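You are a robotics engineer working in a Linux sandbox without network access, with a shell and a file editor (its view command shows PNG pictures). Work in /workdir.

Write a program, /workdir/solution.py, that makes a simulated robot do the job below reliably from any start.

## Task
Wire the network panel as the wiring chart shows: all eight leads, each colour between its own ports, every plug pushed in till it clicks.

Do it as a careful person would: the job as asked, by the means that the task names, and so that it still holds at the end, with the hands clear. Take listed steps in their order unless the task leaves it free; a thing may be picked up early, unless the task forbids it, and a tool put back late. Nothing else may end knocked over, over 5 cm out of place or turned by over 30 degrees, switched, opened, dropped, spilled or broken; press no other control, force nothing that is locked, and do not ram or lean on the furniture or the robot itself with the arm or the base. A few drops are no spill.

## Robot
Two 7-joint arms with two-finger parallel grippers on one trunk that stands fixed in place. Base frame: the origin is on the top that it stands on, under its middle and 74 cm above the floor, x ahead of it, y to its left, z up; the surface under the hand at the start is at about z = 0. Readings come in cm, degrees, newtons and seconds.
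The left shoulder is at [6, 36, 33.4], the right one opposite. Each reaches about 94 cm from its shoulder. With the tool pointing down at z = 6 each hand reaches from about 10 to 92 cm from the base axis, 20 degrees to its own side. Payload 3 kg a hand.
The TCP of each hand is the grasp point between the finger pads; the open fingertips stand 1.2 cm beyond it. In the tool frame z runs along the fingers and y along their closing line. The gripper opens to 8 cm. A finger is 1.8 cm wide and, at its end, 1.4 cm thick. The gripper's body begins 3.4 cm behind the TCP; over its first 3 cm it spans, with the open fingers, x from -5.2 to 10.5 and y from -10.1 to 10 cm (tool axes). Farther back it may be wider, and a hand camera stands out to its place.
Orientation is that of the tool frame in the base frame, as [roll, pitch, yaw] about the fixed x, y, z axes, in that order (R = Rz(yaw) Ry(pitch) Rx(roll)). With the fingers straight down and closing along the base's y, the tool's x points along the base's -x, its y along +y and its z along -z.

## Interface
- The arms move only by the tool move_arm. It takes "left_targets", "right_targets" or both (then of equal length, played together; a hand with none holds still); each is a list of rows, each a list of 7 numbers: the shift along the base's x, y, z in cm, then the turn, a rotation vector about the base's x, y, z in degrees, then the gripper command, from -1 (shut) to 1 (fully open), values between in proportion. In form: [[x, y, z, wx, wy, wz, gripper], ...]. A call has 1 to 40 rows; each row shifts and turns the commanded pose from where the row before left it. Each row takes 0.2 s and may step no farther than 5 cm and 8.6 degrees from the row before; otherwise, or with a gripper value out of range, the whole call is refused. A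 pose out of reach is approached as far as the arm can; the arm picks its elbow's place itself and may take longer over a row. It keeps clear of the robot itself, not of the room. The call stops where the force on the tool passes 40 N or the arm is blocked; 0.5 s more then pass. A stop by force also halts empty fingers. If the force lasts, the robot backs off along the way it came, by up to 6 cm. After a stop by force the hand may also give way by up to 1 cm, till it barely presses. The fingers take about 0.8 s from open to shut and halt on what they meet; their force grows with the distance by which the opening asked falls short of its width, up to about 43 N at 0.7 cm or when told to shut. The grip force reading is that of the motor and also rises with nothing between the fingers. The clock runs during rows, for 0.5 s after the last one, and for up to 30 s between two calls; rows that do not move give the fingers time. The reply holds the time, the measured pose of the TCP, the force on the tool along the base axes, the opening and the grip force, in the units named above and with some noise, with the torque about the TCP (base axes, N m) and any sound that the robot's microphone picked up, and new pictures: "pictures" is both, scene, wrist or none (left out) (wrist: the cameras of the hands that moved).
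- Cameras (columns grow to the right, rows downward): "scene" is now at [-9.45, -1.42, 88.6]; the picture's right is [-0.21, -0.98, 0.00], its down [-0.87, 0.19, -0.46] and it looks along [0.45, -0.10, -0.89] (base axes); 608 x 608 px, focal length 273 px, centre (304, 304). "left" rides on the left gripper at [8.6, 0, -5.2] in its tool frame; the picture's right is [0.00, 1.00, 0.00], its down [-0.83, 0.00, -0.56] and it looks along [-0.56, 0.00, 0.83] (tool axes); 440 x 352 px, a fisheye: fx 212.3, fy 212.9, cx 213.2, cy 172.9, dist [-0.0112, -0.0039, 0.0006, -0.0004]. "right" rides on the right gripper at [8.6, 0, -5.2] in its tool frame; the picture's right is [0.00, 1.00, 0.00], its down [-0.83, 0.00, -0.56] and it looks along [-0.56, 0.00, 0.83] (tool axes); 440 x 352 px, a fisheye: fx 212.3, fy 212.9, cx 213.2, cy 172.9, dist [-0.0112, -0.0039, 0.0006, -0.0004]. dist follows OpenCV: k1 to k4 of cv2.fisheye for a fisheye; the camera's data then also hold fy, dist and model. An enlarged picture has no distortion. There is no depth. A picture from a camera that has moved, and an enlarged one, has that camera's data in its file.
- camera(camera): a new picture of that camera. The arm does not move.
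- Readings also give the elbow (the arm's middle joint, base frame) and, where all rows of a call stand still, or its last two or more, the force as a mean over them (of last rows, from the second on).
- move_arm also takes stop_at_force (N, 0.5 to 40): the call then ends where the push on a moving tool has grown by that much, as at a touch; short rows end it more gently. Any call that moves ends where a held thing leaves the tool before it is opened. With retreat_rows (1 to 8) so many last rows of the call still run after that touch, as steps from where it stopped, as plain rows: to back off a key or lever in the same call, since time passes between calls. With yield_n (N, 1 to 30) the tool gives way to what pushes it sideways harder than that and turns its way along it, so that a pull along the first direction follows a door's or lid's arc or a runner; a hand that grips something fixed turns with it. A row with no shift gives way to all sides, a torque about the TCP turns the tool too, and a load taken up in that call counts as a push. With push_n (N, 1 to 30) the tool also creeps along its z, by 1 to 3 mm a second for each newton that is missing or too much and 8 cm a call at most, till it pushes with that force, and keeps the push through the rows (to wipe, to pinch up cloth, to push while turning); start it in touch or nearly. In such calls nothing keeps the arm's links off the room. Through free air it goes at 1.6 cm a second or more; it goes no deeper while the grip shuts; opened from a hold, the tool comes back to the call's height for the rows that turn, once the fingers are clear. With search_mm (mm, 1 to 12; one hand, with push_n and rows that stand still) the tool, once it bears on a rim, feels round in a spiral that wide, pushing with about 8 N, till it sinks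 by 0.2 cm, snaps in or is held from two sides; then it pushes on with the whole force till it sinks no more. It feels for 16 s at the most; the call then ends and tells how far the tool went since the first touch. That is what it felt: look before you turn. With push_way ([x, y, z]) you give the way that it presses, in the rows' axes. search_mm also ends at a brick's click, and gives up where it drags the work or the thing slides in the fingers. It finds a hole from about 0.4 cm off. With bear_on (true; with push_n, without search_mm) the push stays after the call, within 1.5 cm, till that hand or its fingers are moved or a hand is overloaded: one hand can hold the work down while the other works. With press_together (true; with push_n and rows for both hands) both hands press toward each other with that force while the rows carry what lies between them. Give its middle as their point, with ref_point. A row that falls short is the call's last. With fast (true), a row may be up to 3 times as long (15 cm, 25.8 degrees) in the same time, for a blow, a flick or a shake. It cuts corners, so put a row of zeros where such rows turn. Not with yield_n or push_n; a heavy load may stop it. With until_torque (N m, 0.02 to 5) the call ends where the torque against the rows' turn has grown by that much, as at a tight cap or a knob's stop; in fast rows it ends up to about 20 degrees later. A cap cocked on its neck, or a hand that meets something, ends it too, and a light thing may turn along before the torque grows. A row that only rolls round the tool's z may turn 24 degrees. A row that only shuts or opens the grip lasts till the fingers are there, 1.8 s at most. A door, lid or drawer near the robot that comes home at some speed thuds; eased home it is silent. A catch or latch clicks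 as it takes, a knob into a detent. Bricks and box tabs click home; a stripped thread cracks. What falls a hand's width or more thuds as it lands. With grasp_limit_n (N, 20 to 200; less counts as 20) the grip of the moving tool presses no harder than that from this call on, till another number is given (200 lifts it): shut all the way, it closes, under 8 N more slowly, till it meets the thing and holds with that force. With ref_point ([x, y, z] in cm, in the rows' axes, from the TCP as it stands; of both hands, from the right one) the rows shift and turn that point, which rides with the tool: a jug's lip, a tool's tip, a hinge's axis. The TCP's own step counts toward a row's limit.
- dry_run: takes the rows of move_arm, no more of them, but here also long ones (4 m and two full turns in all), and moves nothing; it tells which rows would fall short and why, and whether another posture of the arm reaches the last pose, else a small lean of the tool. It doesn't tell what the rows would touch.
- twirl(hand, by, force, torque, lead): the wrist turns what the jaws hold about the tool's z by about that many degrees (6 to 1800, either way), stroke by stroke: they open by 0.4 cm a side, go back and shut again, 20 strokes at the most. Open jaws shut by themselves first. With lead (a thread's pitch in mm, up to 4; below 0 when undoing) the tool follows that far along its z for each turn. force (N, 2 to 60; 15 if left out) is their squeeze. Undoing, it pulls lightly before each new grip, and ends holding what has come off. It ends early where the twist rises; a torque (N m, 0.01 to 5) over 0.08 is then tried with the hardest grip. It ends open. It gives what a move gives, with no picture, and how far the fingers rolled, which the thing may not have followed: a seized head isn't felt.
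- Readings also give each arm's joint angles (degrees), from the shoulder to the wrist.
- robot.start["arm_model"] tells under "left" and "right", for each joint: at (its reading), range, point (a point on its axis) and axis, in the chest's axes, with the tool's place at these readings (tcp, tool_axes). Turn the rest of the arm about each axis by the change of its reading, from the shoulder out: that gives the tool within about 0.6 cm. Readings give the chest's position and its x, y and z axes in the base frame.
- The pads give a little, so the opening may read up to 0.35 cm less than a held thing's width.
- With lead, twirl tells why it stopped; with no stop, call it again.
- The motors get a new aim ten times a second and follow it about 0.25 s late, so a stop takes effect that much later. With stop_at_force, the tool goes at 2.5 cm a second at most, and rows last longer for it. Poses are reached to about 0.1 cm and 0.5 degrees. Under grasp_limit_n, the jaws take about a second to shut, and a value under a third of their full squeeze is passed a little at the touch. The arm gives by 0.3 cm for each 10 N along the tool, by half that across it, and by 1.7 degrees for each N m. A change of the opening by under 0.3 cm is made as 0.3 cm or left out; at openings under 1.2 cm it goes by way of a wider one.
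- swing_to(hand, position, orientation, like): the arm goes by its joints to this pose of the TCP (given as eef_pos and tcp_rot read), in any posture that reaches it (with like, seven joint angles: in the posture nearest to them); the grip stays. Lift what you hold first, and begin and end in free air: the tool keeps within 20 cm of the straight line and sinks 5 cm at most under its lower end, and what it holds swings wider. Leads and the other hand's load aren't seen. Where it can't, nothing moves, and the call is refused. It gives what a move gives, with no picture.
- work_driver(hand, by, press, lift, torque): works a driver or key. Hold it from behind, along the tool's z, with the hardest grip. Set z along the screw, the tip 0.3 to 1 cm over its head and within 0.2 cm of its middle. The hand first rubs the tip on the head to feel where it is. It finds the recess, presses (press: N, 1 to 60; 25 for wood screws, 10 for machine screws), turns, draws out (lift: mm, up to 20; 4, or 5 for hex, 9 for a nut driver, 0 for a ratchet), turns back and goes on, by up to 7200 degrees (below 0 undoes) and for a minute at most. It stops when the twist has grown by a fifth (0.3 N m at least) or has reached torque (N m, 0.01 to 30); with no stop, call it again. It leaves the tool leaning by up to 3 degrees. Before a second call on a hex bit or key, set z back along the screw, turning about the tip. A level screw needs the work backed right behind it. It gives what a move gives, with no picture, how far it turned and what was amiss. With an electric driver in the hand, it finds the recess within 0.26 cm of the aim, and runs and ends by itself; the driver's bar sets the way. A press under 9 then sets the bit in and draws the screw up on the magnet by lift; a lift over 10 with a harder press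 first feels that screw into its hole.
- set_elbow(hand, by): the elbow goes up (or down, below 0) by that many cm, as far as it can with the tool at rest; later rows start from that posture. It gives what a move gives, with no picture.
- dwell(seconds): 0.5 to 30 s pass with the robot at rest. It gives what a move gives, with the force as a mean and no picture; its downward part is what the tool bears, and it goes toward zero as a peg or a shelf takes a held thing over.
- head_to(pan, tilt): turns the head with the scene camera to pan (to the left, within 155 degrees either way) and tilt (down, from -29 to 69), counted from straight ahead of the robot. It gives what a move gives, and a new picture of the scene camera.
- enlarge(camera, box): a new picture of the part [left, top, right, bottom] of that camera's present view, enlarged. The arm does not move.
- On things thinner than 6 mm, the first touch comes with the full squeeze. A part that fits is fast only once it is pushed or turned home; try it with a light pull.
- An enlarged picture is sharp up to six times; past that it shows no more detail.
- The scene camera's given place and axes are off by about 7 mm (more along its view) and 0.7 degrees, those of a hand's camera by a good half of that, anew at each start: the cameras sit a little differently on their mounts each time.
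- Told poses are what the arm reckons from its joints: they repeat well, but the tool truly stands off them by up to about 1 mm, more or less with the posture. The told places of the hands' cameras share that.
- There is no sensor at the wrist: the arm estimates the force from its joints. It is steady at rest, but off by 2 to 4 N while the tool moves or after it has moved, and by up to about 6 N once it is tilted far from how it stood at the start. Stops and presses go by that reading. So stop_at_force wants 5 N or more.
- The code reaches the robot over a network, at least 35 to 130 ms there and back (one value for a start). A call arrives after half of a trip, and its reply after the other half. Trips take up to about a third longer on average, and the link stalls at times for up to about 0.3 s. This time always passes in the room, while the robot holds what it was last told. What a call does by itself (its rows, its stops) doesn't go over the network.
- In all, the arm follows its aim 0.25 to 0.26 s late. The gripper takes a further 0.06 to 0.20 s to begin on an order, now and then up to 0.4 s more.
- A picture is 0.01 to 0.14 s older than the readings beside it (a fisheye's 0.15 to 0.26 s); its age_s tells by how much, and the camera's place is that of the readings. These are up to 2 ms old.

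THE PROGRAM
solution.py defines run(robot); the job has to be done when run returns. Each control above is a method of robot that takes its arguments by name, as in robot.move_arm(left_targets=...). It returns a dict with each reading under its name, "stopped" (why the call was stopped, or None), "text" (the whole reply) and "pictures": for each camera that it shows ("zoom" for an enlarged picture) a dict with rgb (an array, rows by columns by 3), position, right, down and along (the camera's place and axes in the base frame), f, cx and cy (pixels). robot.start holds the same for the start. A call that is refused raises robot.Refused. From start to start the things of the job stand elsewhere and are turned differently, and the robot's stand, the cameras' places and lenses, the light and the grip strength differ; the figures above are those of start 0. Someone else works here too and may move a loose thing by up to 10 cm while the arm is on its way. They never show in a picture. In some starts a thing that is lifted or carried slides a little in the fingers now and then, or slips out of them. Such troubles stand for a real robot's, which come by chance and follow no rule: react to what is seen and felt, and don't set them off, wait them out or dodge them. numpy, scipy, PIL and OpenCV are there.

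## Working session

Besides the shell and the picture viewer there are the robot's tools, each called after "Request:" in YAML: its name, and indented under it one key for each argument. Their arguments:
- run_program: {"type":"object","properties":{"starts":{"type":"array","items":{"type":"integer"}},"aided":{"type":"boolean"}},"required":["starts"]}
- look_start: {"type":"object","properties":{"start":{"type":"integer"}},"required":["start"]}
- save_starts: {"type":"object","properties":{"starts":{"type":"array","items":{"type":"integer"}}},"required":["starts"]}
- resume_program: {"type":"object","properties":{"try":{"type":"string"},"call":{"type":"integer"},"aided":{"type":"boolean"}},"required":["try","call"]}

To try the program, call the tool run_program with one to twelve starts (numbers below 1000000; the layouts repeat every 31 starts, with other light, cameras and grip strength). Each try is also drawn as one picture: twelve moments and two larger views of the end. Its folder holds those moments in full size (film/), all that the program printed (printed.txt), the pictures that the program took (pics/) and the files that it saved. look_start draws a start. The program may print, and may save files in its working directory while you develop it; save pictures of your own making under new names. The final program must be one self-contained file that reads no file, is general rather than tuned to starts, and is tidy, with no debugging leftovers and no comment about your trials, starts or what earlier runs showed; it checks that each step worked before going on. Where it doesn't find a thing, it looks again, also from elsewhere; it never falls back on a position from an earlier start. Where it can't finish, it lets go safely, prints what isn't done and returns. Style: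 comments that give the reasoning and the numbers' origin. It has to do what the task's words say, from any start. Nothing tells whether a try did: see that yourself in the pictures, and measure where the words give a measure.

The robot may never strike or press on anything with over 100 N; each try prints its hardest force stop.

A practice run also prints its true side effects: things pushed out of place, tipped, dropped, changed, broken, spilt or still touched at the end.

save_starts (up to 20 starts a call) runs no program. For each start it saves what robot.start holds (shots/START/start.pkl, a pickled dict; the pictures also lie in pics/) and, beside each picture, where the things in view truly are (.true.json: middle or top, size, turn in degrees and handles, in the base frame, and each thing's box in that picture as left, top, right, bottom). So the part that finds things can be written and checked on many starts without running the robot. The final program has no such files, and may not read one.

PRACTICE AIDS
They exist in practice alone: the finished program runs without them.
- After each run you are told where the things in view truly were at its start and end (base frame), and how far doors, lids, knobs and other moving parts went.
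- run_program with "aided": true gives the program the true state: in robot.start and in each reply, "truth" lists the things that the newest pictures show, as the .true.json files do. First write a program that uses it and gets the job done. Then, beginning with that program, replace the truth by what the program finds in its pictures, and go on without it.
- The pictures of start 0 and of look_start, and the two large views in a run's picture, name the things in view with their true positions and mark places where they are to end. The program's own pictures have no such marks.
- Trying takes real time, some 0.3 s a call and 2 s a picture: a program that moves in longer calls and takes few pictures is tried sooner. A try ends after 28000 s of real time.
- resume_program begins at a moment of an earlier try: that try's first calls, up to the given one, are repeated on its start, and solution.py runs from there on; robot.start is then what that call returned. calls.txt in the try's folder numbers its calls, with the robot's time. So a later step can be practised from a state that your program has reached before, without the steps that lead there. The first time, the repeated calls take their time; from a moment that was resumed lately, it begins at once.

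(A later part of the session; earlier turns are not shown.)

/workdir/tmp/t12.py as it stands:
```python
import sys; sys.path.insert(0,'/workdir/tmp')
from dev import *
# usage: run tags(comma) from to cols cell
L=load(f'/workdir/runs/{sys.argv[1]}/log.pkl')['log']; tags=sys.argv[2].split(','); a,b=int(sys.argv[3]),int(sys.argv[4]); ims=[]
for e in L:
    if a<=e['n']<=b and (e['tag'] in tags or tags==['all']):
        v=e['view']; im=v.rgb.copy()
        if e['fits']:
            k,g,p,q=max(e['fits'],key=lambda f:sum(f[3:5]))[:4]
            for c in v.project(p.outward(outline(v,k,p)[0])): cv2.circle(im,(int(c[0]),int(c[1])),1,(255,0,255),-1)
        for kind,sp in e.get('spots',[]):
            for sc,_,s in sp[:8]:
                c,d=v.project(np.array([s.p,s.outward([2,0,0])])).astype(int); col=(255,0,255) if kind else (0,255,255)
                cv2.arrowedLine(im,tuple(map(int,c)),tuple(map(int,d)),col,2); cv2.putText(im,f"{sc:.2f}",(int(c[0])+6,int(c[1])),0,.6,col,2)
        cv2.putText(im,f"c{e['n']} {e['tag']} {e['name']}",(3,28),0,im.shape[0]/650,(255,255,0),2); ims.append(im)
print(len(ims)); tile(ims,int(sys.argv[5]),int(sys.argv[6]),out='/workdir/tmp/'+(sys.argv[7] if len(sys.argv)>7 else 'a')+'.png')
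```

View /workdir/runs/025_start107/film.png

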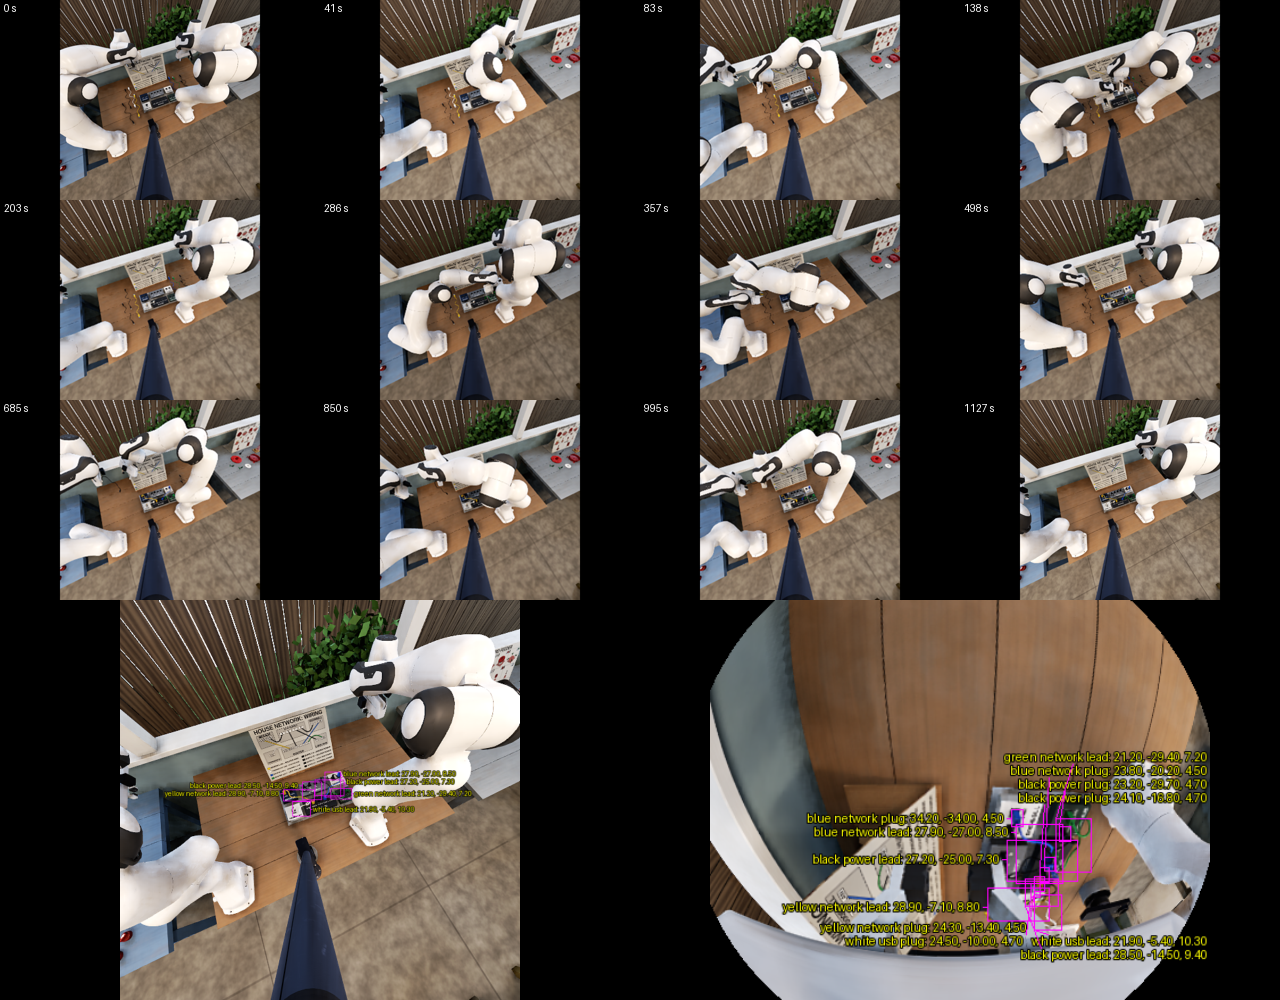

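```bash
cd /workdir && python - <<'E'
import re
def show(run,a,b,w=260):
    c=0; print('-----',run)
    for l in open(f'runs/{run}/printed.txt').read().splitlines():
        m=re.match(r'\[(\d+)s c(\d+)\]',l)
        if m: c=int(m[2])
        if a<=c<=b: print(re.sub(r'\s+',' ',l)[:w])
show('025_start93',378,412)
show('025_start93',263,268)
show('025_start107',110,115)
show('025_start107',650,666)
show('025_start106',22,24)
E
```

```text
----- 025_start93
[578s c379] shut 1.12
[580s c381] grip left [ 0.69 0.02 -2.22] 0.78
[586s c384] grip right [ 0.03 0. -1.82] 0.75
[586s c385] port [-0.05 -0.06]
[590s c387] press 20 off [ 0.1 -0. ] depth 0.94 [ 0.2 -0.2 -0.2] SNAP
[600s c390] text: left hand out of reach, approached as far as the arm can: row 13 (row 13: joint 1 at its end (1 is at the shoulder); short by 0.4 cm and 3.0 degrees)
[600s c390] short next_step left [ 38.1 -10.2 10.5] [-0.3 0.1 5.9] [ 0. -0. 3.] [164 -87 -91 104 -55 89 -91] [ -28 -19 5 142 2 58 -113]
black lead: a hand fell short of its aim
[601s c393] holds {'left': ('power', True)}
[602s c394] text: left hand out of reach, approached as far as the arm can: row 2 (row 2: joint 1 at its end (1 is at the shoulder); short by 0.2 cm and 3.0 degrees)
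[602s c394] short next_step left [ 38.1 -10.2 10.5] [-0.2 0.1 6. ] [ 0. -0. 3.] [164 -85 -92 104 -53 88 -92] [ -28 -20 5 142 2 58 -113]
black lead: a hand fell short of its aim
[604s c397] holds {'left': ('power', True)}
[605s c398] text: left hand out of reach, approached as far as the arm can: row 2 (row 2: joint 1 at its end (1 is at the shoulder); short by 0.2 cm and 3.0 degrees)
[605s c398] short next_step left [ 38.1 -10.2 10.5] [-0.1 0.2 6. ] [ 0. -0. 3.] [164 -85 -92 104 -53 88 -93] [ -28 -19 5 142 2 58 -113]
black lead: a hand fell short of its aim
[606s c401] holds {'left': ('power', True)}
[608s c403] grip left [ 0.65 -0.13 -2.18] 0.82
[608s c404] port [-0.18 -0.1 ]
[609s c405] text: left hand out of reach, approached as far as the arm can: row 1 (row 1: joint 1, 2 at its end (1 is at the shoulder); short by 0.7 cm and 1.0 degrees)
[609s c405] short plug_in left [ 37.9 -10.1 6.7] [0.1 0.2 3.1] [-0. -1. 2.] [164 -99 -92 103 -66 92 -92] [ -28 -19 5 142 2 58 -113]
black lead: a hand fell short of its aim
[610s c408] holds {'left': ('power', True)}
[612s c410] text: left hand out of reach, approached as far as the arm can: row 1 (row 1: joint 1, 2 at its end (1 is at the shoulder); short by 1.0 cm and 0.0 degrees)
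[612s c410] short park left [46. 52. 32.] [ -6.9 -61.8 -20.6] [-26. 25. -87.] [164 -99 -90 102 -66 94 -92] [ -28 -20 5 142 2 58 -113]
[620s c412] swing left [164 -68 -88 98 -35 92 -97] [ -12 -20 -10 141 -4 58 -109]
----- 025_start93
[398s c263] press 20 off [-0.05 0.04] depth 1.28 [-0.1 -0. 0.2] SNAP
[402s c265] text: left hand out of reach, approached as far as the arm can: row 7 (row 7: the arm would meet the other arm; short by 3.5 cm and 0.0 degrees)
[402s c265] short park left [46. 52. 32.] [-14.7 -63.5 -6.1] [-26. 26. -89.] [ 20 17 36 111 17 75 -132] [ 10 -11 -4 160 25 70 -92]
[403s c266] text: left hand out of reach, approached as far as the arm can: row 1 (row 1: the arm would meet the other arm; short by 4.1 cm and 0.0 degrees)
[403s c266] short park left [ 31.3 -11.5 30. ] [ 0. -0. -4.2] [0. 0. 0.] [ 20 17 36 111 17 75 -132] [ 10 -11 -4 160 25 70 -92]
[405s c267] swing left [ 20 17 36 111 17 75 -132] [ -12 -20 -10 141 -3 58 -109]
----- 025_start107
[181s c110] press 20 off [0.09 0.04] depth 0.87 [ 0.2 -0. 0.1] SNAP
[185s c112] text: left hand out of reach, approached as far as the arm can: row 7 (row 7: the arm would meet the other arm; short by 2.5 cm and 0.0 degrees)
[185s c112] short park left [46. 52. 32.] [-16.1 -54.2 -5.1] [-25. 27. -91.] [ 80 2 -31 126 24 78 -145] [ 10 -10 14 160 39 66 -85]
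[186s c113] text: left hand out of reach, approached as far as the arm can: row 1 (row 1: the arm would meet the other arm; short by 3.2 cm and 0.0 degrees)
[186s c113] short park left [29.9 -2.2 30. ] [-0. -0. -3.2] [0. 0. 0.] [ 80 2 -31 126 24 79 -145] [ 10 -10 14 160 39 66 -85]
[189s c114] swing left [ 80 2 -31 126 24 79 -145] [ -12 -20 -10 141 -4 58 -109]
----- 025_start107
[995s c650] grip left [ 0.83 -0.11 -2.32] 0.77
black lead: the plug sits badly in the fingers
[997s c653] holds {'right': ('power', True), 'left': ('power', False)}
[1010s c658] swing left [-140 36 124 139 -32 66 -86] [ -12 -20 -9 141 -4 58 -109]
[1023s c663] laid out
[1027s c664] heard: thud
[1032s c665] swing right [ 117 25 -141 141 18 60 -126] [ -12 -20 -10 141 -4 58 -109]
----- 025_start106
[38s c23] text: right hand out of reach, approached as far as the arm can: row 4 (row 4: the arm would meet the robot's body; short by 2.3 cm and 6.0 degrees)
[38s c23] short calibrate right [32.1 -3.4 14.4] [-2.2 -3.7 2.4] [ 1. -14. 0.] [ -40 -20 18 141 7 58 -118] [ -27 -68 83 153 74 75 -185]
```

```bash
cd /workdir && python - <<'E'
import re,glob,collections
cnt=collections.Counter(); leads=0
for d in sorted(glob.glob('runs/02[0-5]*')):
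    L=open(d+'/printed.txt').read().splitlines()
    leads+=sum('SNAP' in l for l in L)
    for i,l in enumerate(L):
        if 'text:' in l and i+1<len(L):
            m=re.search(r'\(row \d+: (.*?)[;(]',l); k=re.search(r'short (\w+) (\w+)',L[i+1])
            if m and k: cnt[(k[1],k[2],m[1])]+=1; 
            if m and k and 'joint' in m[1]: print(d[5:],L[i+1][:190], m[1])
for k,v in cnt.most_common(): print(v,k)
print(leads)
E
head -30 runs/025_start93/calls.txt | cut -c1-200
```

```text
022_start33 [458s c291] short lay_out right [ 47.  -48.4   3.2] [-3.4 -0.   8.5] [ 2. 14.  0.] [ -11  -20  -10  141   -4   58 -109] [   8   12  -36  169  -28  -33 -167] joint 6 at its end 
022_start33 [460s c295] short give_up right [ 43.6 -48.4   5. ] [0.  0.  6.3] [0. 0. 0.] [ -11  -20  -10  141   -4   58 -109] [  -3   12  -24  169  -23  -33 -172] joint 6 at its end 
022_start33 [462s c297] short park right [ 46. -52.  32.] [ -4.    3.9 -18.1] [-26. -22.  78.] [ -11  -20  -10  141   -4   58 -109] [  -2    2  -26  174  -22  -27 -176] joint 4 at its end 
022_start33 [463s c298] short park right [ 42.  -48.1  30. ] [  0.   -0.1 -15.9] [0. 0. 0.] [ -11  -20  -10  141   -4   58 -109] [  -2    1  -26  174  -22  -26 -176] joint 4 at its end 
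022_start38 [447s c289] short lay_out right [ 47.  -50.    3.2] [-3.3 -0.1  8.3] [ 3. 14. -0.] [ 16 -24 -36 141 -16  60 -99] [  -3   12  -28  168  -30  -33 -169] joint 6 at its end 
022_start38 [450s c293] short give_up right [ 43.7 -50.1   5. ] [-0.   0.   5.1] [0. 0. 0.] [ 16 -24 -36 141 -16  60 -99] [ -42   15   14  168  -11  -33 -188] joint 6 at its end 
022_start38 [452s c295] short park right [ 46. -52.  32.] [ -4.7   2.4 -17.8] [-26. -22.  78.] [ 16 -24 -36 141 -16  60 -99] [ -48    1   15  174  -27  -26 -176] joint 4 at its end 
023_start62 [238s c154] short carry_to_port right [ 25.9 -24.9  10.5] [ 1.9  4.1 13.3] [-10. -10. -88.] [152 -58 -90 129 -49  56 -47] [ -37  -98   60  174   79  112 -116] joint 2, 4 at its end 
023_start62 [241s c163] short carry_to_port right [ 25.9 -24.9  10.5] [ 1.9  3.9 13.3] [-10. -10. -88.] [152 -58 -90 129 -49  56 -47] [ -38  -98   59  174   78  112 -117] joint 2, 4 at its end 
023_start62 [244s c172] short carry_to_port right [ 25.9 -24.9  10.5] [ 1.8  3.7 13.3] [-10. -10. -88.] [152 -58 -90 129 -49  56 -47] [ -38  -98   59  174   78  112 -117] joint 2, 4 at its end 
023_start62 [298s c203] short grip_lying right [ 34.9 -35.6   4.2] [ 0.  -0.   3.2] [ 0. -0. -0.] [ -12  -20  -10  141   -4   58 -109] [  70   -4  -78  174  -28    8 -154] joint 4 at its end 
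023_start62 [452s c323] short grip_lying right [ 34.2 -38.7   4.2] [ 0.  -0.   3.4] [-0. -0. -0.] [ -16  -20   -6  141   -2   58 -110] [ 58  -6 -76 174 -39  10 -93] joint 4 at its end 
023_start62 [556s c398] short take_hanging right [43.6 20.  27.2] [-0.5  4.4 -3.2] [ 19.   9. -41.] [-16 -26  15 144  14  73 -95] [  39   44   29   71  164  -33 -162] joint 5, 6 at its end 
023_start62 [558s c402] short hand_over left [42.4 30.9 12.3] [-0.2  2.4 19.2] [30. 10. -1.] [-15 -27  14 146  16  70 -98] [  38   43   29   71  164  -33 -162] joint 5, 6 at its end 
023_start62 [560s c406] short hand_over left [45.4 28.8 12.1] [-2.7  4.3 18.7] [29.  8. -0.] [-15 -26  13 147  18  68 -99] [  38   43   30   71  164  -33 -163] joint 5, 6 at its end 
023_start62 [563s c410] short hand_over left [45.4 31.6 10.3] [-2.2  1.7 19.8] [27.  7. -1.] [ -14  -25   12  148   19   66 -101] [  38   43   30   72  164  -33 -163] joint 5, 6 at its end 
023_start62 [566s c414] short hand_over left [45.4 31.4 12. ] [-1.9  2.  17.7] [26.  6. -0.] [ -14  -25   12  148   20   64 -102] [  37   43   30   72  163  -33 -163] joint 5, 6 at its end 
023_start62 [568s c418] short hand_over left [43.7 29.5 12. ] [-0.1  3.9 17.5] [25.  5. -0.] [ -14  -25   11  149   22   63 -104] [  37   43   30   72  163  -33 -164] joint 5, 6 at its end 
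023_start62 [570s c422] short hand_over left [45.2 29.6 11.3] [-1.4  3.6 17.8] [24.  4. -0.] [ -14  -25   11  150   23   62 -105] [  37   43   31   73  163  -33 -164] joint 5, 6 at its end 
023_start62 [573s c426] short hand_over left [43.5 31.6 10.1] [ 0.2  1.9 18.5] [23.  3. -0.] [ -13  -25   10  150   24   60 -107] [  36   42   31   73  163  -33 -164] joint 5, 6 at its end 
023_start62 [576s c430] short hand_over left [44.6 30.6 10. ] [-0.6  2.9 18.2] [23.  3. -0.] [ -13  -24   10  151   25   59 -107] [  36   42   31   73  163  -33 -165] joint 5, 6 at its end 
023_start62 [684s c497] short carry_to_port right [ 26.1 -24.9  10.6] [ 1.8  3.9 13.2] [-11. -10. -88.] [152 -57 -90 129 -48  55 -48] [ -38  -98   60  174   78  112 -117] joint 2, 4 at its end 
023_start62 [687s c506] short carry_to_port right [ 26.1 -24.9  10.6] [ 1.8  3.7 13.3] [-11. -10. -88.] [152 -57 -90 129 -48  55 -48] [ -38  -98   59  174   78  112 -117] joint 2, 4 at its end 
023_start62 [690s c515] short carry_to_port right [ 26.1 -24.9  10.6] [ 1.7  3.4 13.4] [-11. -10. -88.] [152 -57 -90 129 -47  56 -48] [ -39  -99   59  174   77  112 -118] joint 2, 4 at its end 
023_start63 [746s c470] short grip_lying right [ 26.9 -56.6   4.2] [-0.  -0.1  3.1] [-0. -0.  0.] [ 15 -24 -35 141 -16  59 -99] [ 23  -2 -73 174 -16   7 -22] joint 4 at its end 
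024_start76 [324s c217] short take_hanging right [43.9 17.7 20.9] [-0.4 -2.4 -0. ] [0. 0. 1.] [ -4 -28  22 135   3  73 -74] [ 164  -66 -102  134   23  -32  -89] joint 1, 6 at its end 
025_start93 [600s c390] short next_step left [ 38.1 -10.2  10.5] [-0.3  0.1  5.9] [ 0. -0.  3.] [164 -87 -91 104 -55  89 -91] [ -28  -19    5  142    2   58 -113] joint 1 at its end 
025_start93 [602s c394] short next_step left [ 38.1 -10.2  10.5] [-0.2  0.1  6. ] [ 0. -0.  3.] [164 -85 -92 104 -53  88 -92] [ -28  -20    5  142    2   58 -113] joint 1 at its end 
025_start93 [605s c398] short next_step left [ 38.1 -10.2  10.5] [-0.1  0.2  6. ] [ 0. -0.  3.] [164 -85 -92 104 -53  88 -93] [ -28  -19    5  142    2   58 -113] joint 1 at its end 
025_start93 [609s c405] short plug_in left [ 37.9 -10.1   6.7] [0.1 0.2 3.1] [-0. -1.  2.] [164 -99 -92 103 -66  92 -92] [ -28  -19    5  142    2   58 -113] joint 1, 2 at its end 
025_start93 [612s c410] short park left [46. 52. 32.] [ -6.9 -61.8 -20.6] [-26.  25. -87.] [164 -99 -90 102 -66  94 -92] [ -28  -20    5  142    2   58 -113] joint 1, 2 at its end 
24 ('see_hanging', 'right', 'the arm would meet the other arm')
20 ('park', 'left', 'the arm would meet the other arm')
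13 ('carry_to_port', 'left', 'the arm would meet the other arm')
8 ('hand_over', 'left', 'joint 5, 6 at its end ')
6 ('carry_to_port', 'right', 'joint 2, 4 at its end ')
4 ('take_hanging', 'left', 'the arm would meet the other arm')
3 ('park', 'right', 'joint 4 at its end ')
3 ('grip_lying', 'right', 'joint 4 at its end ')
3 ('take_hanging', 'right', 'the arm would meet the other arm')
3 ('next_step', 'left', 'joint 1 at its end ')
2 ('lay_out', 'right', 'joint 6 at its end ')
2 ('give_up', 'right', 'joint 6 at its end ')
1 ('take_hanging', 'right', 'joint 5, 6 at its end ')
1 ('see_hanging', 'left', 'the arm would meet the other arm')
1 ('take_hanging', 'right', 'joint 1, 6 at its end ')
1 ('hand_over', 'left', 'the arm would meet the other arm')
1 ('see_hanging', 'right', "the arm would meet the robot's body")
1 ('calibrate', 'right', "the arm would meet the robot's body")
1 ('plug_in', 'left', 'joint 1, 2 at its end ')
1 ('park', 'left', 'joint 1, 2 at its end ')
224
1 4.2 s move_arm
2 4.3 s enlarge
3 4.7 s enlarge
4 8.6 s move_arm
5 8.6 s enlarge
6 11.0 s move_arm
7 11.0 s enlarge
8 14.2 s move_arm
9 14.2 s enlarge
10 16.0 s move_arm
11 16.0 s enlarge
12 17.8 s move_arm
13 17.8 s enlarge
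14 22.7 s move_arm
15 27.2 s move_arm
16 27.2 s enlarge
17 29.6 s move_arm
18 29.6 s enlarge
19 32.8 s move_arm
20 32.8 s enlarge
21 34.6 s move_arm
22 34.6 s enlarge
23 36.4 s move_arm
24 36.4 s enlarge
25 40.4 s move_arm
26 41.8 s enlarge
27 41.9 s enlarge
28 42.1 s enlarge
29 42.2 s enlarge
30 42.6 s dry_run
```

```bash
cd /workdir && python tmp/lg.py 025_start107 540 670; python tmp/lg.py 025_start110 470 680; python tmp/t12.py 025_start107 all 650 675 4 400
```

```text
c542 gripped R power lean 0 skew -30 [37.9 -53.1 1.5] 1.04 [(0.9, 0.0)] | no reach <genexpr> {'R': [31.0, -50.0, 42.0]} | c560 hang L [1.1 -0.4 5.9] ax[0. 4.] hd-5 [(0.62, 0.77, 0.84, 0.12), (0.64, 0.77, 0.83, 0.08)] | plan c1.4 hd92 roll20 gap11  | c565 !! the fingers closed to 0.98 cm | c583 hang L [-0.5 -1.8 5.1] ax[-1. 4.] hd2 [(0.54, 0.7, 0.81, 0.04)] | plan c1.0 hd89 roll-16 gap10  | c588 !! the fingers closed to 0.0 cm | c602 hang L [1. -4.1 4.5] ax[2. 3.] hd-33 [(0.51, 0.7, 0.85, 0.04)] | plan c1.4 hd91 roll20 gap9  | gL(0.75,-3.) 0.83 | c609 !! the plug sits badly in the fingers | c623 hang R [-0.2 1.2 16.5] ax[-8. 26.] hd12 [(0.48, 0.72, 0.85, 0.07)] | plan c0.1 hd-92 roll4 gap12  | gR(-0.01,-2.26) 0.77 | c642 hang L [-0.1 -1. 4.5] ax[8. -23.] hd-6 [(0.51, 0.76, 0.84, 0.04)] | plan c0.1 hd90 roll-0 gap13 rise2  | gL(0.83,-2.32) 0.77 | c650 !! the plug sits badly in the fingers | laid out | c664 heard: thud
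p20 d0.95 t0 SNAP[0.15 -0.01] | gR(-0.17,-2.03) 0.79 | port [-0.09 -0.02] | p20 d0.88 t-0 SNAP[0.08 -0.04] | panel [0. -0.01] -0.0 chart [27.8 -1.2] | 
786s == SUPPLY D L power 0 | == DOORBELL POWER R power 0 | c481 !! it does not lie where it seemed to | c498 gripped R None lean 0 skew 0 [41.8 -55.3 1.4] 0.3 [(0.97, 0.0), (0.91, 0.06)] | laid out | c512 gripped R power lean -25 skew 0 [45.5 -41.4 1.7] 1.07 [(0.79, 0.01)] | c522 hang L [0.3 0. 7.6] ax[5. 3.] hd-21 [(0.64, 0.65, 0.82, 0.05)] | no reach choose_grip {'L': [42.0, 29.0, 28.0], 'R': [42.0, 15.0, 28.0]} | no reach choose_grip {'L': [42.0, 29.0, 28.0], 'R': [42.0, 15.0, 28.0]} | no reach choose_grip {'L': [42.0, 29.0, 28.0], 'R': [42.0, 15.0, 28.0]} | plan c0.3 hd90 roll0 gap13 UNFIT power -42 | c530 !! the plug could only be gripped askew | c545 hang R [0.1 -0.6 17.2] ax[-3. 11.] hd8 [(0.59, 0.75, 0.83, 0.06)] | plan c0.4 hd-87 roll-16 gap11  | gR(0.41,-2.) 0.76 | c563 hang L [-0.6 -1.2 7.] ax[2. -25.] hd10 [(0.49, 0.58, 0.85, 0.03)] | plan c0.1 hd90 roll-0 gap11  | gL(-0.05,-1.57) 0.75 | c570 !! the plug sits badly in the fingers | c584 hang L [0.1 -0.5 7.] ax[2. -23.] hd-7 [(0.51, 0.62, 0.83, 0.02)] | plan c0.1 hd90 roll0 gap11  | gL(0.97,-2.03) 0.76 | c591 !! the plug sits badly in the fingers | c605 hang L [-0.2 -0.5 7.] ax[2. -23.] hd-6 [(0.48, 0.59, 0.85, 0.02)] | plan c0.1 hd90 roll0 gap11  | gL(-0.07,-1.48) 0.79 | c612 !! the plug sits badly in the fingers | laid out | c633 gripped R power lean 0 skew 0 [44.3 -43.6 1.7] 1.04 [(0.8, 0.0)] | c643 hang L [-2.7 -1.6 8.9] ax[-13. -24.] hd3 [(0.5, 0.63, 0.81, 0.03)] | plan c0.0 hd90 roll0 gap13  | gL(0.11,-1.69) 0.77 | c661 hang R [-1.4 1.6 17.5] ax[-3. 20.] hd-9 [(0.52, 0.78, 0.82, 0.03)] | plan c0.2 hd-90 roll-0 gap10  | gR(-0.27,-1.44) 0.78 | c668 !! the plug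 sits badly in the fingers
6
```

View /workdir/tmp/a.png

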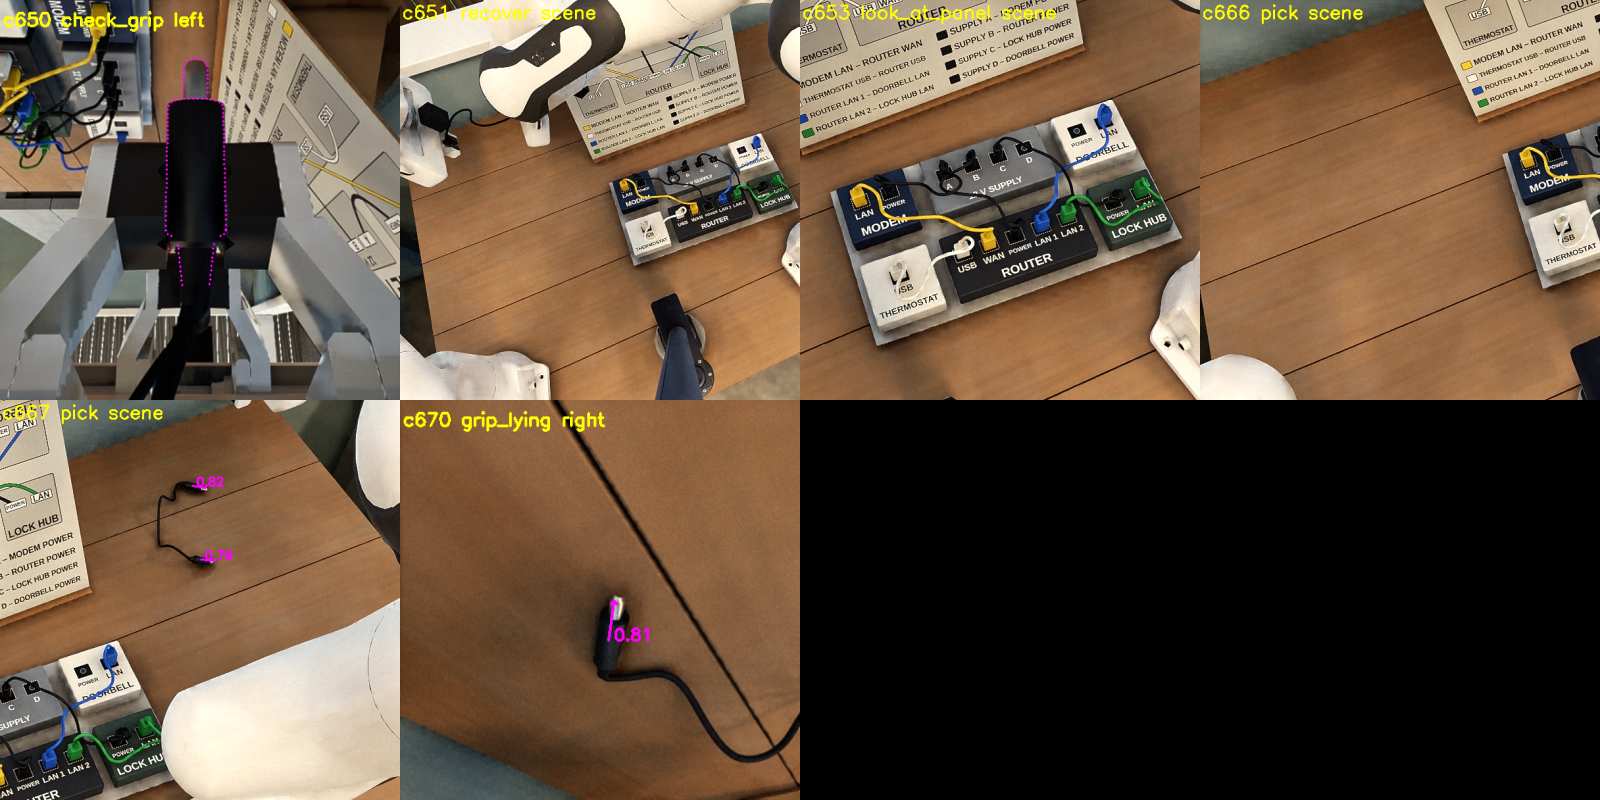

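```bash
cd /workdir && cat tmp/t31.py; cat src/c_plug.py
```

```text
import sys; sys.path.insert(0,'/workdir/tmp')
from dev import *
# run:n ... -> three stations with trace, pre-grip picture
ims=[]
for a in sys.argv[1:]:
    run,n=a.split(':'); L=load(f'/workdir/runs/{run}/log.pkl')['log']; i=[k for k,e in enumerate(L) if e['n']==int(n)][0]; e=L[i]
    for x in L[i-2:i+3]:
        im=x['view'].rgb.copy()
        if x['tag']!='check_grip' and x['name']!='scene':
            for c in x['view'].project(e['cord']): cv2.circle(im,(int(c[0]),int(c[1])),2,(255,0,255),-1)
            k=KIND[e['colour']]
            for c in x['view'].project(e['plug'].outward(outline(x['view'],k,e['plug'])[0]))[::2]: cv2.circle(im,(int(c[0]),int(c[1])),0,(0,255,255),1)
        cv2.putText(im,f"{run[-2:]} c{x['n']}",(3,25),0,.7,(255,255,0),2); ims.append(im)
tile(ims,5,380)


# ---------------------------------------------------------------- seeing plugs

# A plug's frame: origin in the middle of the body's front face, z toward the tip,
# y between the faces that are gripped. Sizes: the body's (x, y), then the metal tip's (x, y, length).
BODY_LENGTH, BOOT_LENGTH = 2.6, 0.9
PLUGS = {"lan": ((1.3, 1.5), (0.8, 1.17, 1.3)),
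         "lan across": ((1.5, 1.3), (1.17, 0.8, 1.3)),  # the same plug, held by its broad faces
         "usb": ((1.0, 1.6), (0.45, 1.2, 0.9)),
         "power": ((1.2, 1.2), (0.55, 0.55, 0.95))}
KIND = {"white": "usb", "yellow": "lan", "green": "lan", "blue": "lan", "black": "power"}


def plug_parts(kind):
    """The corners of three convex solids: body, boot and tip."""
    def ring(x, y, z, radius):  # a rectangle with rounded corners; a circle where they meet
        a = np.radians(np.arange(7.5, 360, 15))
        c, s = np.cos(a), np.sin(a)
        return np.column_stack([np.sign(c) * (x / 2 - radius) + radius * c,
                                np.sign(s) * (y / 2 - radius) + radius * s, 0 * a + z])

    def section(x, y, z, inset, radius):
        x, y = x - 2 * inset, y - 2 * inset
        return ring(x, y, z, x / 2 if kind == "power" else max(radius - inset, 0.005))
    (x, y), (tip_x, tip_y, tip_z) = PLUGS[kind]
    fillet = [(0, 0.1), (0.03, 0.03), (0.1, 0)]
    body = [section(x, y, z, inset, 0.1) for d, inset in fillet for z in (-d, d - BODY_LENGTH)]
    boot = [ring(0.75, 0.75, -BODY_LENGTH, 0.375), ring(0.5, 0.5, -BODY_LENGTH - BOOT_LENGTH, 0.25)]
    tip = [section(tip_x, tip_y, z, inset, 0) for z, inset in ((0, 0), (tip_z - 0.2, 0), (tip_z, 0.08))]
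    return [np.vstack(part) for part in (body, boot, tip)]


PARTS = {kind: plug_parts(kind) for kind in PLUGS}


def likeness(rgb, colour):
    """From 0 to 1, how much each pixel looks like a lead of that colour rather than the wooden table."""
    r, g, b = cv2.GaussianBlur(rgb.astype(np.float32), (0, 0), 0.8).transpose(2, 0, 1)
    total = r + g + b + 25
    level = total / np.percentile(total, 65)  # the cameras set their exposure anew for each picture

    def ramp(value, low, high):
        return np.clip((value - low) / (high - low), 0, 1)
    if colour == "yellow":
        return ramp((np.minimum(r, g) - b) / total, 0.16, 0.26)
    if colour == "green":
        return ramp((g - np.maximum(r, b)) / total, 0.03, 0.18)
    if colour == "blue":
        return ramp((b - np.maximum(r, g)) / total, 0.05, 0.22)
    if colour == "white":
        return ramp((np.maximum(r, g) - b) / total, 0.17, 0.08) * ramp((b - r) / total, 0.2, 0.1) * ramp(level, 0.6, 0.9)
    # Black plastic shines, so it is told by its lack of colour: wood stays red in the shade.
    redness = (r - b) / (total + 30)
    wood = np.clip(np.percentile(redness, 65), 0.17, 0.3)
    return ramp(redness / wood, 0.65, 0.35) * ramp(level, 1.0, 0.7) * ramp((np.maximum(g, b) - r) / total, 0.15, 0.08)


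def hull_of(view, points):
    """The points' outline in a view: their indices in order, and their pixels."""
    pixels = view.project(points).astype(np.float32)
    order = cv2.convexHull(pixels, returnPoints=False).ravel()
    return order, pixels[order]


def is_inside(polygon, pixels, margin):
    """Which pixels lie in a convex outline (as from hull_of), or within `margin` of it."""
    along = np.roll(polygon, -1, 0) - polygon
    outward = np.column_stack([along[:, 1], -along[:, 0]]) / (np.linalg.norm(along, axis=1)[:, None] + 1e-9)
    return (((pixels[:, None] - polygon) * outward).sum(2) < margin).all(1)


def outline(view, kind, plug):
    """Points on a plug's silhouette (in its frame), their outward normals in the view, and which are the tip's."""
    hulls = [hull_of(view, plug.outward(part)) for part in PARTS[kind]]
    per_cm = view.f / np.linalg.norm(plug.p - view.camera.p)
    points, normals, on_tip = [], [], []
    for index, (part, (order, polygon)) in enumerate(zip(PARTS[kind], hulls)):
        along = np.roll(polygon, -1, 0) - polygon
        lengths = np.linalg.norm(along, axis=1) + 1e-9
        ends = np.cumsum(lengths)
        at = np.arange(0, ends[-1], 0.1 * per_cm)
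        edge = np.searchsorted(ends, at)
        share = (1 - (ends[edge] - at) / lengths[edge])[:, None]
        corners = part[order]
        p = corners[edge] * (1 - share) + np.roll(corners, -1, 0)[edge] * share
        # Body and boot have one colour, and the body hides the tip's root.
        keep = ~is_inside(hulls[1 if index == 0 else 0][1], view.project(plug.outward(p)), 0.08 * per_cm)
        if index == 1:
            keep &= p[:, 2] > 0.05 - BODY_LENGTH - BOOT_LENGTH  # the cord goes on from there
        points.append(p[keep])
        normals.append((np.column_stack([along[:, 1], -along[:, 0]]) / lengths[:, None])[edge][keep])
        on_tip.append(np.full(keep.sum(), index == 2))
    return np.vstack(points), np.vstack(normals), np.concatenate(on_tip)


class Sight:
    """A view, prepared for fitting a plug of one colour."""

    def __init__(self, view, colour, kind):
        self.view, self.kind = view, kind
        # The square root evens out the contrast between dark and bright parts.
        self.tone = np.sqrt(cv2.GaussianBlur(view.rgb.astype(np.float32), (0, 0), 0.85) / 255)
        self.slopes = [cv2.Sobel(self.tone, cv2.CV_32F, *order) / 8 for order in ((1, 0), (0, 1))]
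        self.like = likeness(view.rgb, colour)
        if colour == "black":  # beyond the table much else lacks colour, but from the side a black lead is darker
            grey = self.tone.mean(2)
            self.like = (0.3 + 0.7 * self.like) * np.clip((0.8 - grey / np.percentile(grey, 65)) / 0.3, 0, 1)

    def edginess(self, points, normals):
        """From 0 to 1, how far an edge runs across these normals at each row of points; a faint one counts almost in full."""
        across = np.linalg.norm(sum(self.view.sample(slope, points) * normals[:, k, None] for k, slope in enumerate(self.slopes)), axis=2)
        return (across / (across + 0.015)).mean(1)

    def edges(self, plug, reach):
        """Seeks the plug's edge across its predicted outline, up to `reach` either way.

        Returns the outline's points and normals, the pixels found, their weights, the pixels per cm and which are the tip's."""
        points, normals, on_tip = outline(self.view, self.kind, plug)
        pixels = self.view.project(plug.outward(points))
        per_cm = self.view.f / np.linalg.norm(plug.p - self.view.camera.p)
        stride = max(reach * per_cm / 10, 0.35)
        steps = np.arange(-16, 17) * stride
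        uv = (pixels[:, None] + normals[:, None] * steps[:, None]).astype(np.float32)
        like, tone = (cv2.remap(image, uv[..., 0], uv[..., 1], cv2.INTER_LINEAR, borderMode=cv2.BORDER_REPLICATE)
                      for image in (self.like, self.tone))

        def drop(profile, width):  # the mean of `width` samples inside less that of as many outside
            return sum(profile[:, 5 - k:28 - k] - profile[:, 5 + k:28 + k] for k in range(1, width + 1)) / width
        contrast = np.linalg.norm(drop(tone, 2), axis=2)
        # An edge counts in full where the plug's colour ends at it. The metal tip mirrors
        # its surroundings, so its edges are taken by contrast alone, and only from close by.
        leaving = np.clip(drop(like, 5), 0, 1)
        trust = np.where(on_tip[:, None], 0.3 * (reach < 0.1), leaving + 0.15 * (reach < 0.1))
        strength = contrast * trust * np.exp(-0.5 * (np.arange(-11, 12) / 10) ** 2)
        best, row = strength[:, 1:-1].argmax(1) + 1, np.arange(len(points))
        a, b, c = (contrast[row, best + k] for k in (-1, 0, 1))
        shift = (best - 11 + np.clip(0.5 * (a - c) / np.minimum(a - 2 * b + c, -1e-6), -1, 1)) * stride
        weights = np.minimum(strength[row, best] / 0.06, 1) * self.view.holds(pixels, 3)
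        return points, normals, pixels + normals * shift[:, None], weights, per_cm, on_tip


def fit_plug(sights, guess):
    """Moves a plug's frame till its outline lies on the edges in all views.

    Returns the frame, the share of the outline of body and boot that lies on an edge, how well
    the tip's outline does, and how far the plug seems to have moved between the views."""
    # The unknowns, with how far each may be off: three shifts and three turns in the plug's
    # axes, how much blur has thinned it, and for each view a shift across the line of sight.
    spread = np.array([1, 1, 1, 15, 15, 30, 0.03] + [0.1] * 2 * len(sights))
    x = np.zeros(len(spread))

    def placed(x):
        return [guess.nudged(x).shifted(sight.view.camera.R[:, :2] @ shift) for sight, shift in zip(sights, x[7:].reshape(-1, 2))]

    def misses(x):
        return np.concatenate([((sight.view.project(plug.outward(points)) - pixels) * normals).sum(1) / per_cm - x[6]
                               for sight, plug, (points, normals, pixels, _, per_cm, _) in zip(sights, placed(x), found)])
    for reach in (0.4, 0.25, 0.15, 0.08, 0.05):
        found = [sight.edges(plug, reach) for sight, plug in zip(sights, placed(x))]
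        weights, scale = np.concatenate([f[3] for f in found]), reach / 3
        for _ in range(3):  # Gauss-Newton steps that give less weight to stray edges
            miss = misses(x)
            slopes = np.column_stack([(misses(x + d) - miss) / 0.01 for d in 0.01 * np.eye(len(x))])
            w = weights / (1 + (miss / scale) ** 2) / (3 * scale) ** 2
            x = x - np.linalg.solve(slopes.T * w @ slopes + np.diag(spread ** -2), slopes.T @ (w * miss) + x / spread ** 2)
    body = (weights * np.exp(-(misses(x) / 0.035) ** 2))[~np.concatenate([f[5] for f in found])].mean()
    tips = [sight.edginess(plug.outward(points[None, on_tip]), normals[on_tip])
            for sight, plug, (points, normals, *_, on_tip) in zip(sights, placed(x), found) if on_tip.any()]
    return guess.nudged(x), float(body), float(np.mean(tips or 0)), float(abs(x[7:]).max())


def fit_held(sight, guess):
    """A plug's frame in the fingers, where colour is no help, and how well its outline then lies on edges.

    The pads leave it free only to slide and tilt in their own plane. The camera looks along
    that plane, so one of the shifts shows only in the plug's size and the tilt hardly at all."""
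    points, normals, _ = outline(sight.view, sight.kind, guess)
    points = points * (0.98 if sight.kind == "power" else 0.99)  # the rounded edges mirror what lies behind them

    def best_of(middle, half_sizes, pitches):
        axes = [m + np.arange(-h, h + 1e-6, pitch) for m, h, pitch in zip(middle, half_sizes, pitches)]
        shifts = np.stack(np.meshgrid(*axes), -1).reshape(-1, 3)
        scores = sight.edginess(guess.outward(points + shifts[:, None]), normals)
        return shifts[scores.argmax()], float(scores.max())
    shift, _ = best_of((-0.2, 0, 0), (0.9, 0.15, 1.2), (0.1, 0.03, 0.04))
    shift, quality = best_of(shift, (0.12, 0.02, 0.04), (0.02, 0.01, 0.01))
    return guess.nudged([*shift, 0, 0, 0]), quality


def locate_plug(sights, middle, half_sizes):
    """The frame, but for its twist, of the plug that hangs within a box about `middle`, and how well it shows: 0 to 1."""
    axes = [np.arange(-half, half + 0.01, 0.25) for half in half_sizes]
    places = middle + np.stack(np.meshgrid(*axes, indexing="ij"), -1).reshape(len(axes[0]), -1, 3)
    # A cord with a kink tilts its plug by up to 40 degrees.
    tilts = [about_z(a) @ turn([tilt, 0, 0]) @ about_z(-a) @ tool_frame(0)
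             for tilt, pitch in ((0, 360), (18, 60), (36, 30)) for a in range(0, 360, pitch)]
    plugs = [Pose(middle, R).nudged([0, 0, BODY_LENGTH / 2, 0, 0, 0]) for R in tilts]
    totals, per_cm, half = 0, 12, 36  # the pictures are shrunk to 12 pixels a cm
    for sight in sights:
        view = sight.view
        scale = per_cm * np.linalg.norm(middle - view.camera.p) / view.f
        like = cv2.resize(sight.like, None, fx=scale, fy=scale, interpolation=cv2.INTER_AREA)
        pixels = np.float32((view.project(places) + 0.5) * scale - 0.5)
        scores = []
        for plug in plugs:  # all kinds are about as thick as the round one
            outlines = [(hull_of(view, plug.outward(part))[1] - view.project(middle)) * scale for part in PARTS["power"][:2]]
            body, boot = (cv2.fillConvexPoly(np.zeros((2 * half + 1,) * 2, np.float32), np.int32(o + half + 0.5), 1)
                          for o in outlines)
            inside = np.maximum(body, boot)
            around = (cv2.dilate(body, np.ones((15, 15))) - cv2.dilate(body, np.ones((5, 5)))) * (1 - inside)
            match = cv2.filter2D(like, -1, inside / inside.sum() - around / around.sum(), borderType=cv2.BORDER_CONSTANT)
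            scores.append(cv2.remap(np.maximum(match, 0), pixels[..., 0], pixels[..., 1], cv2.INTER_LINEAR))
        totals = totals + np.array(scores)
    tilt, *place = np.unravel_index(totals.argmax(), totals.shape)
    return plugs[tilt].shifted(places[tuple(place)] - middle), float(totals.max()) / len(sights)


def trace_cord(sights, plug):
    """Points along the first 9 cm of the cord, from a plug's boot on: the smooth course that most views show."""
    ridges = []
    for sight in sights:  # what has the lead's colour and is too thin to be anything else
        per_cm = sight.view.f / np.linalg.norm(plug.p - sight.view.camera.p)
        disc = cv2.getStructuringElement(cv2.MORPH_ELLIPSE, (int(0.55 * per_cm) * 2 + 1,) * 2)
        thin = sight.like - 0.7 * cv2.morphologyEx(sight.like, cv2.MORPH_OPEN, disc)
        ridges.append(cv2.GaussianBlur(thin, (0, 0), 0.12 * per_cm))
    bends = np.array([(a, b, 0) for a in range(-24, 25, 6) for b in range(-24, 25, 6)])  # degrees in a step of 0.6 cm
    turns = np.array([turn(bend) for bend in bends])
    boot = plug.nudged([0, 0, -BODY_LENGTH - BOOT_LENGTH, 0, 0, 0])
    courses, axes, totals = boot.p[None, None], boot.R[None], np.zeros(1)
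    for _ in range(15):  # each of the best courses so far is tried with each bend; it should lead upward
        turned = axes[:, None] @ turns
        ends = courses[:, -1:] - 0.6 * turned[..., 2]
        seen = np.mean([np.sqrt(sight.view.sample(ridge, ends) + 0.05) for sight, ridge in zip(sights, ridges)], axis=0)
        scores = totals[:, None] + seen - 2e-4 * (bends ** 2).sum(1) - 0.4 * turned[..., 2, 2]
        best = np.unravel_index(np.argsort(-scores.ravel())[:300], scores.shape)
        courses, axes, totals = np.hstack([courses[best[0]], ends[best][:, None]]), turned[best], scores[best]
    return courses[0, 1:]
```

```bash
cd /workdir && python tmp/t31.py 025_start110:563 025_start110:584 025_start110:605 025_start110:661
```

```text
(no output)
```

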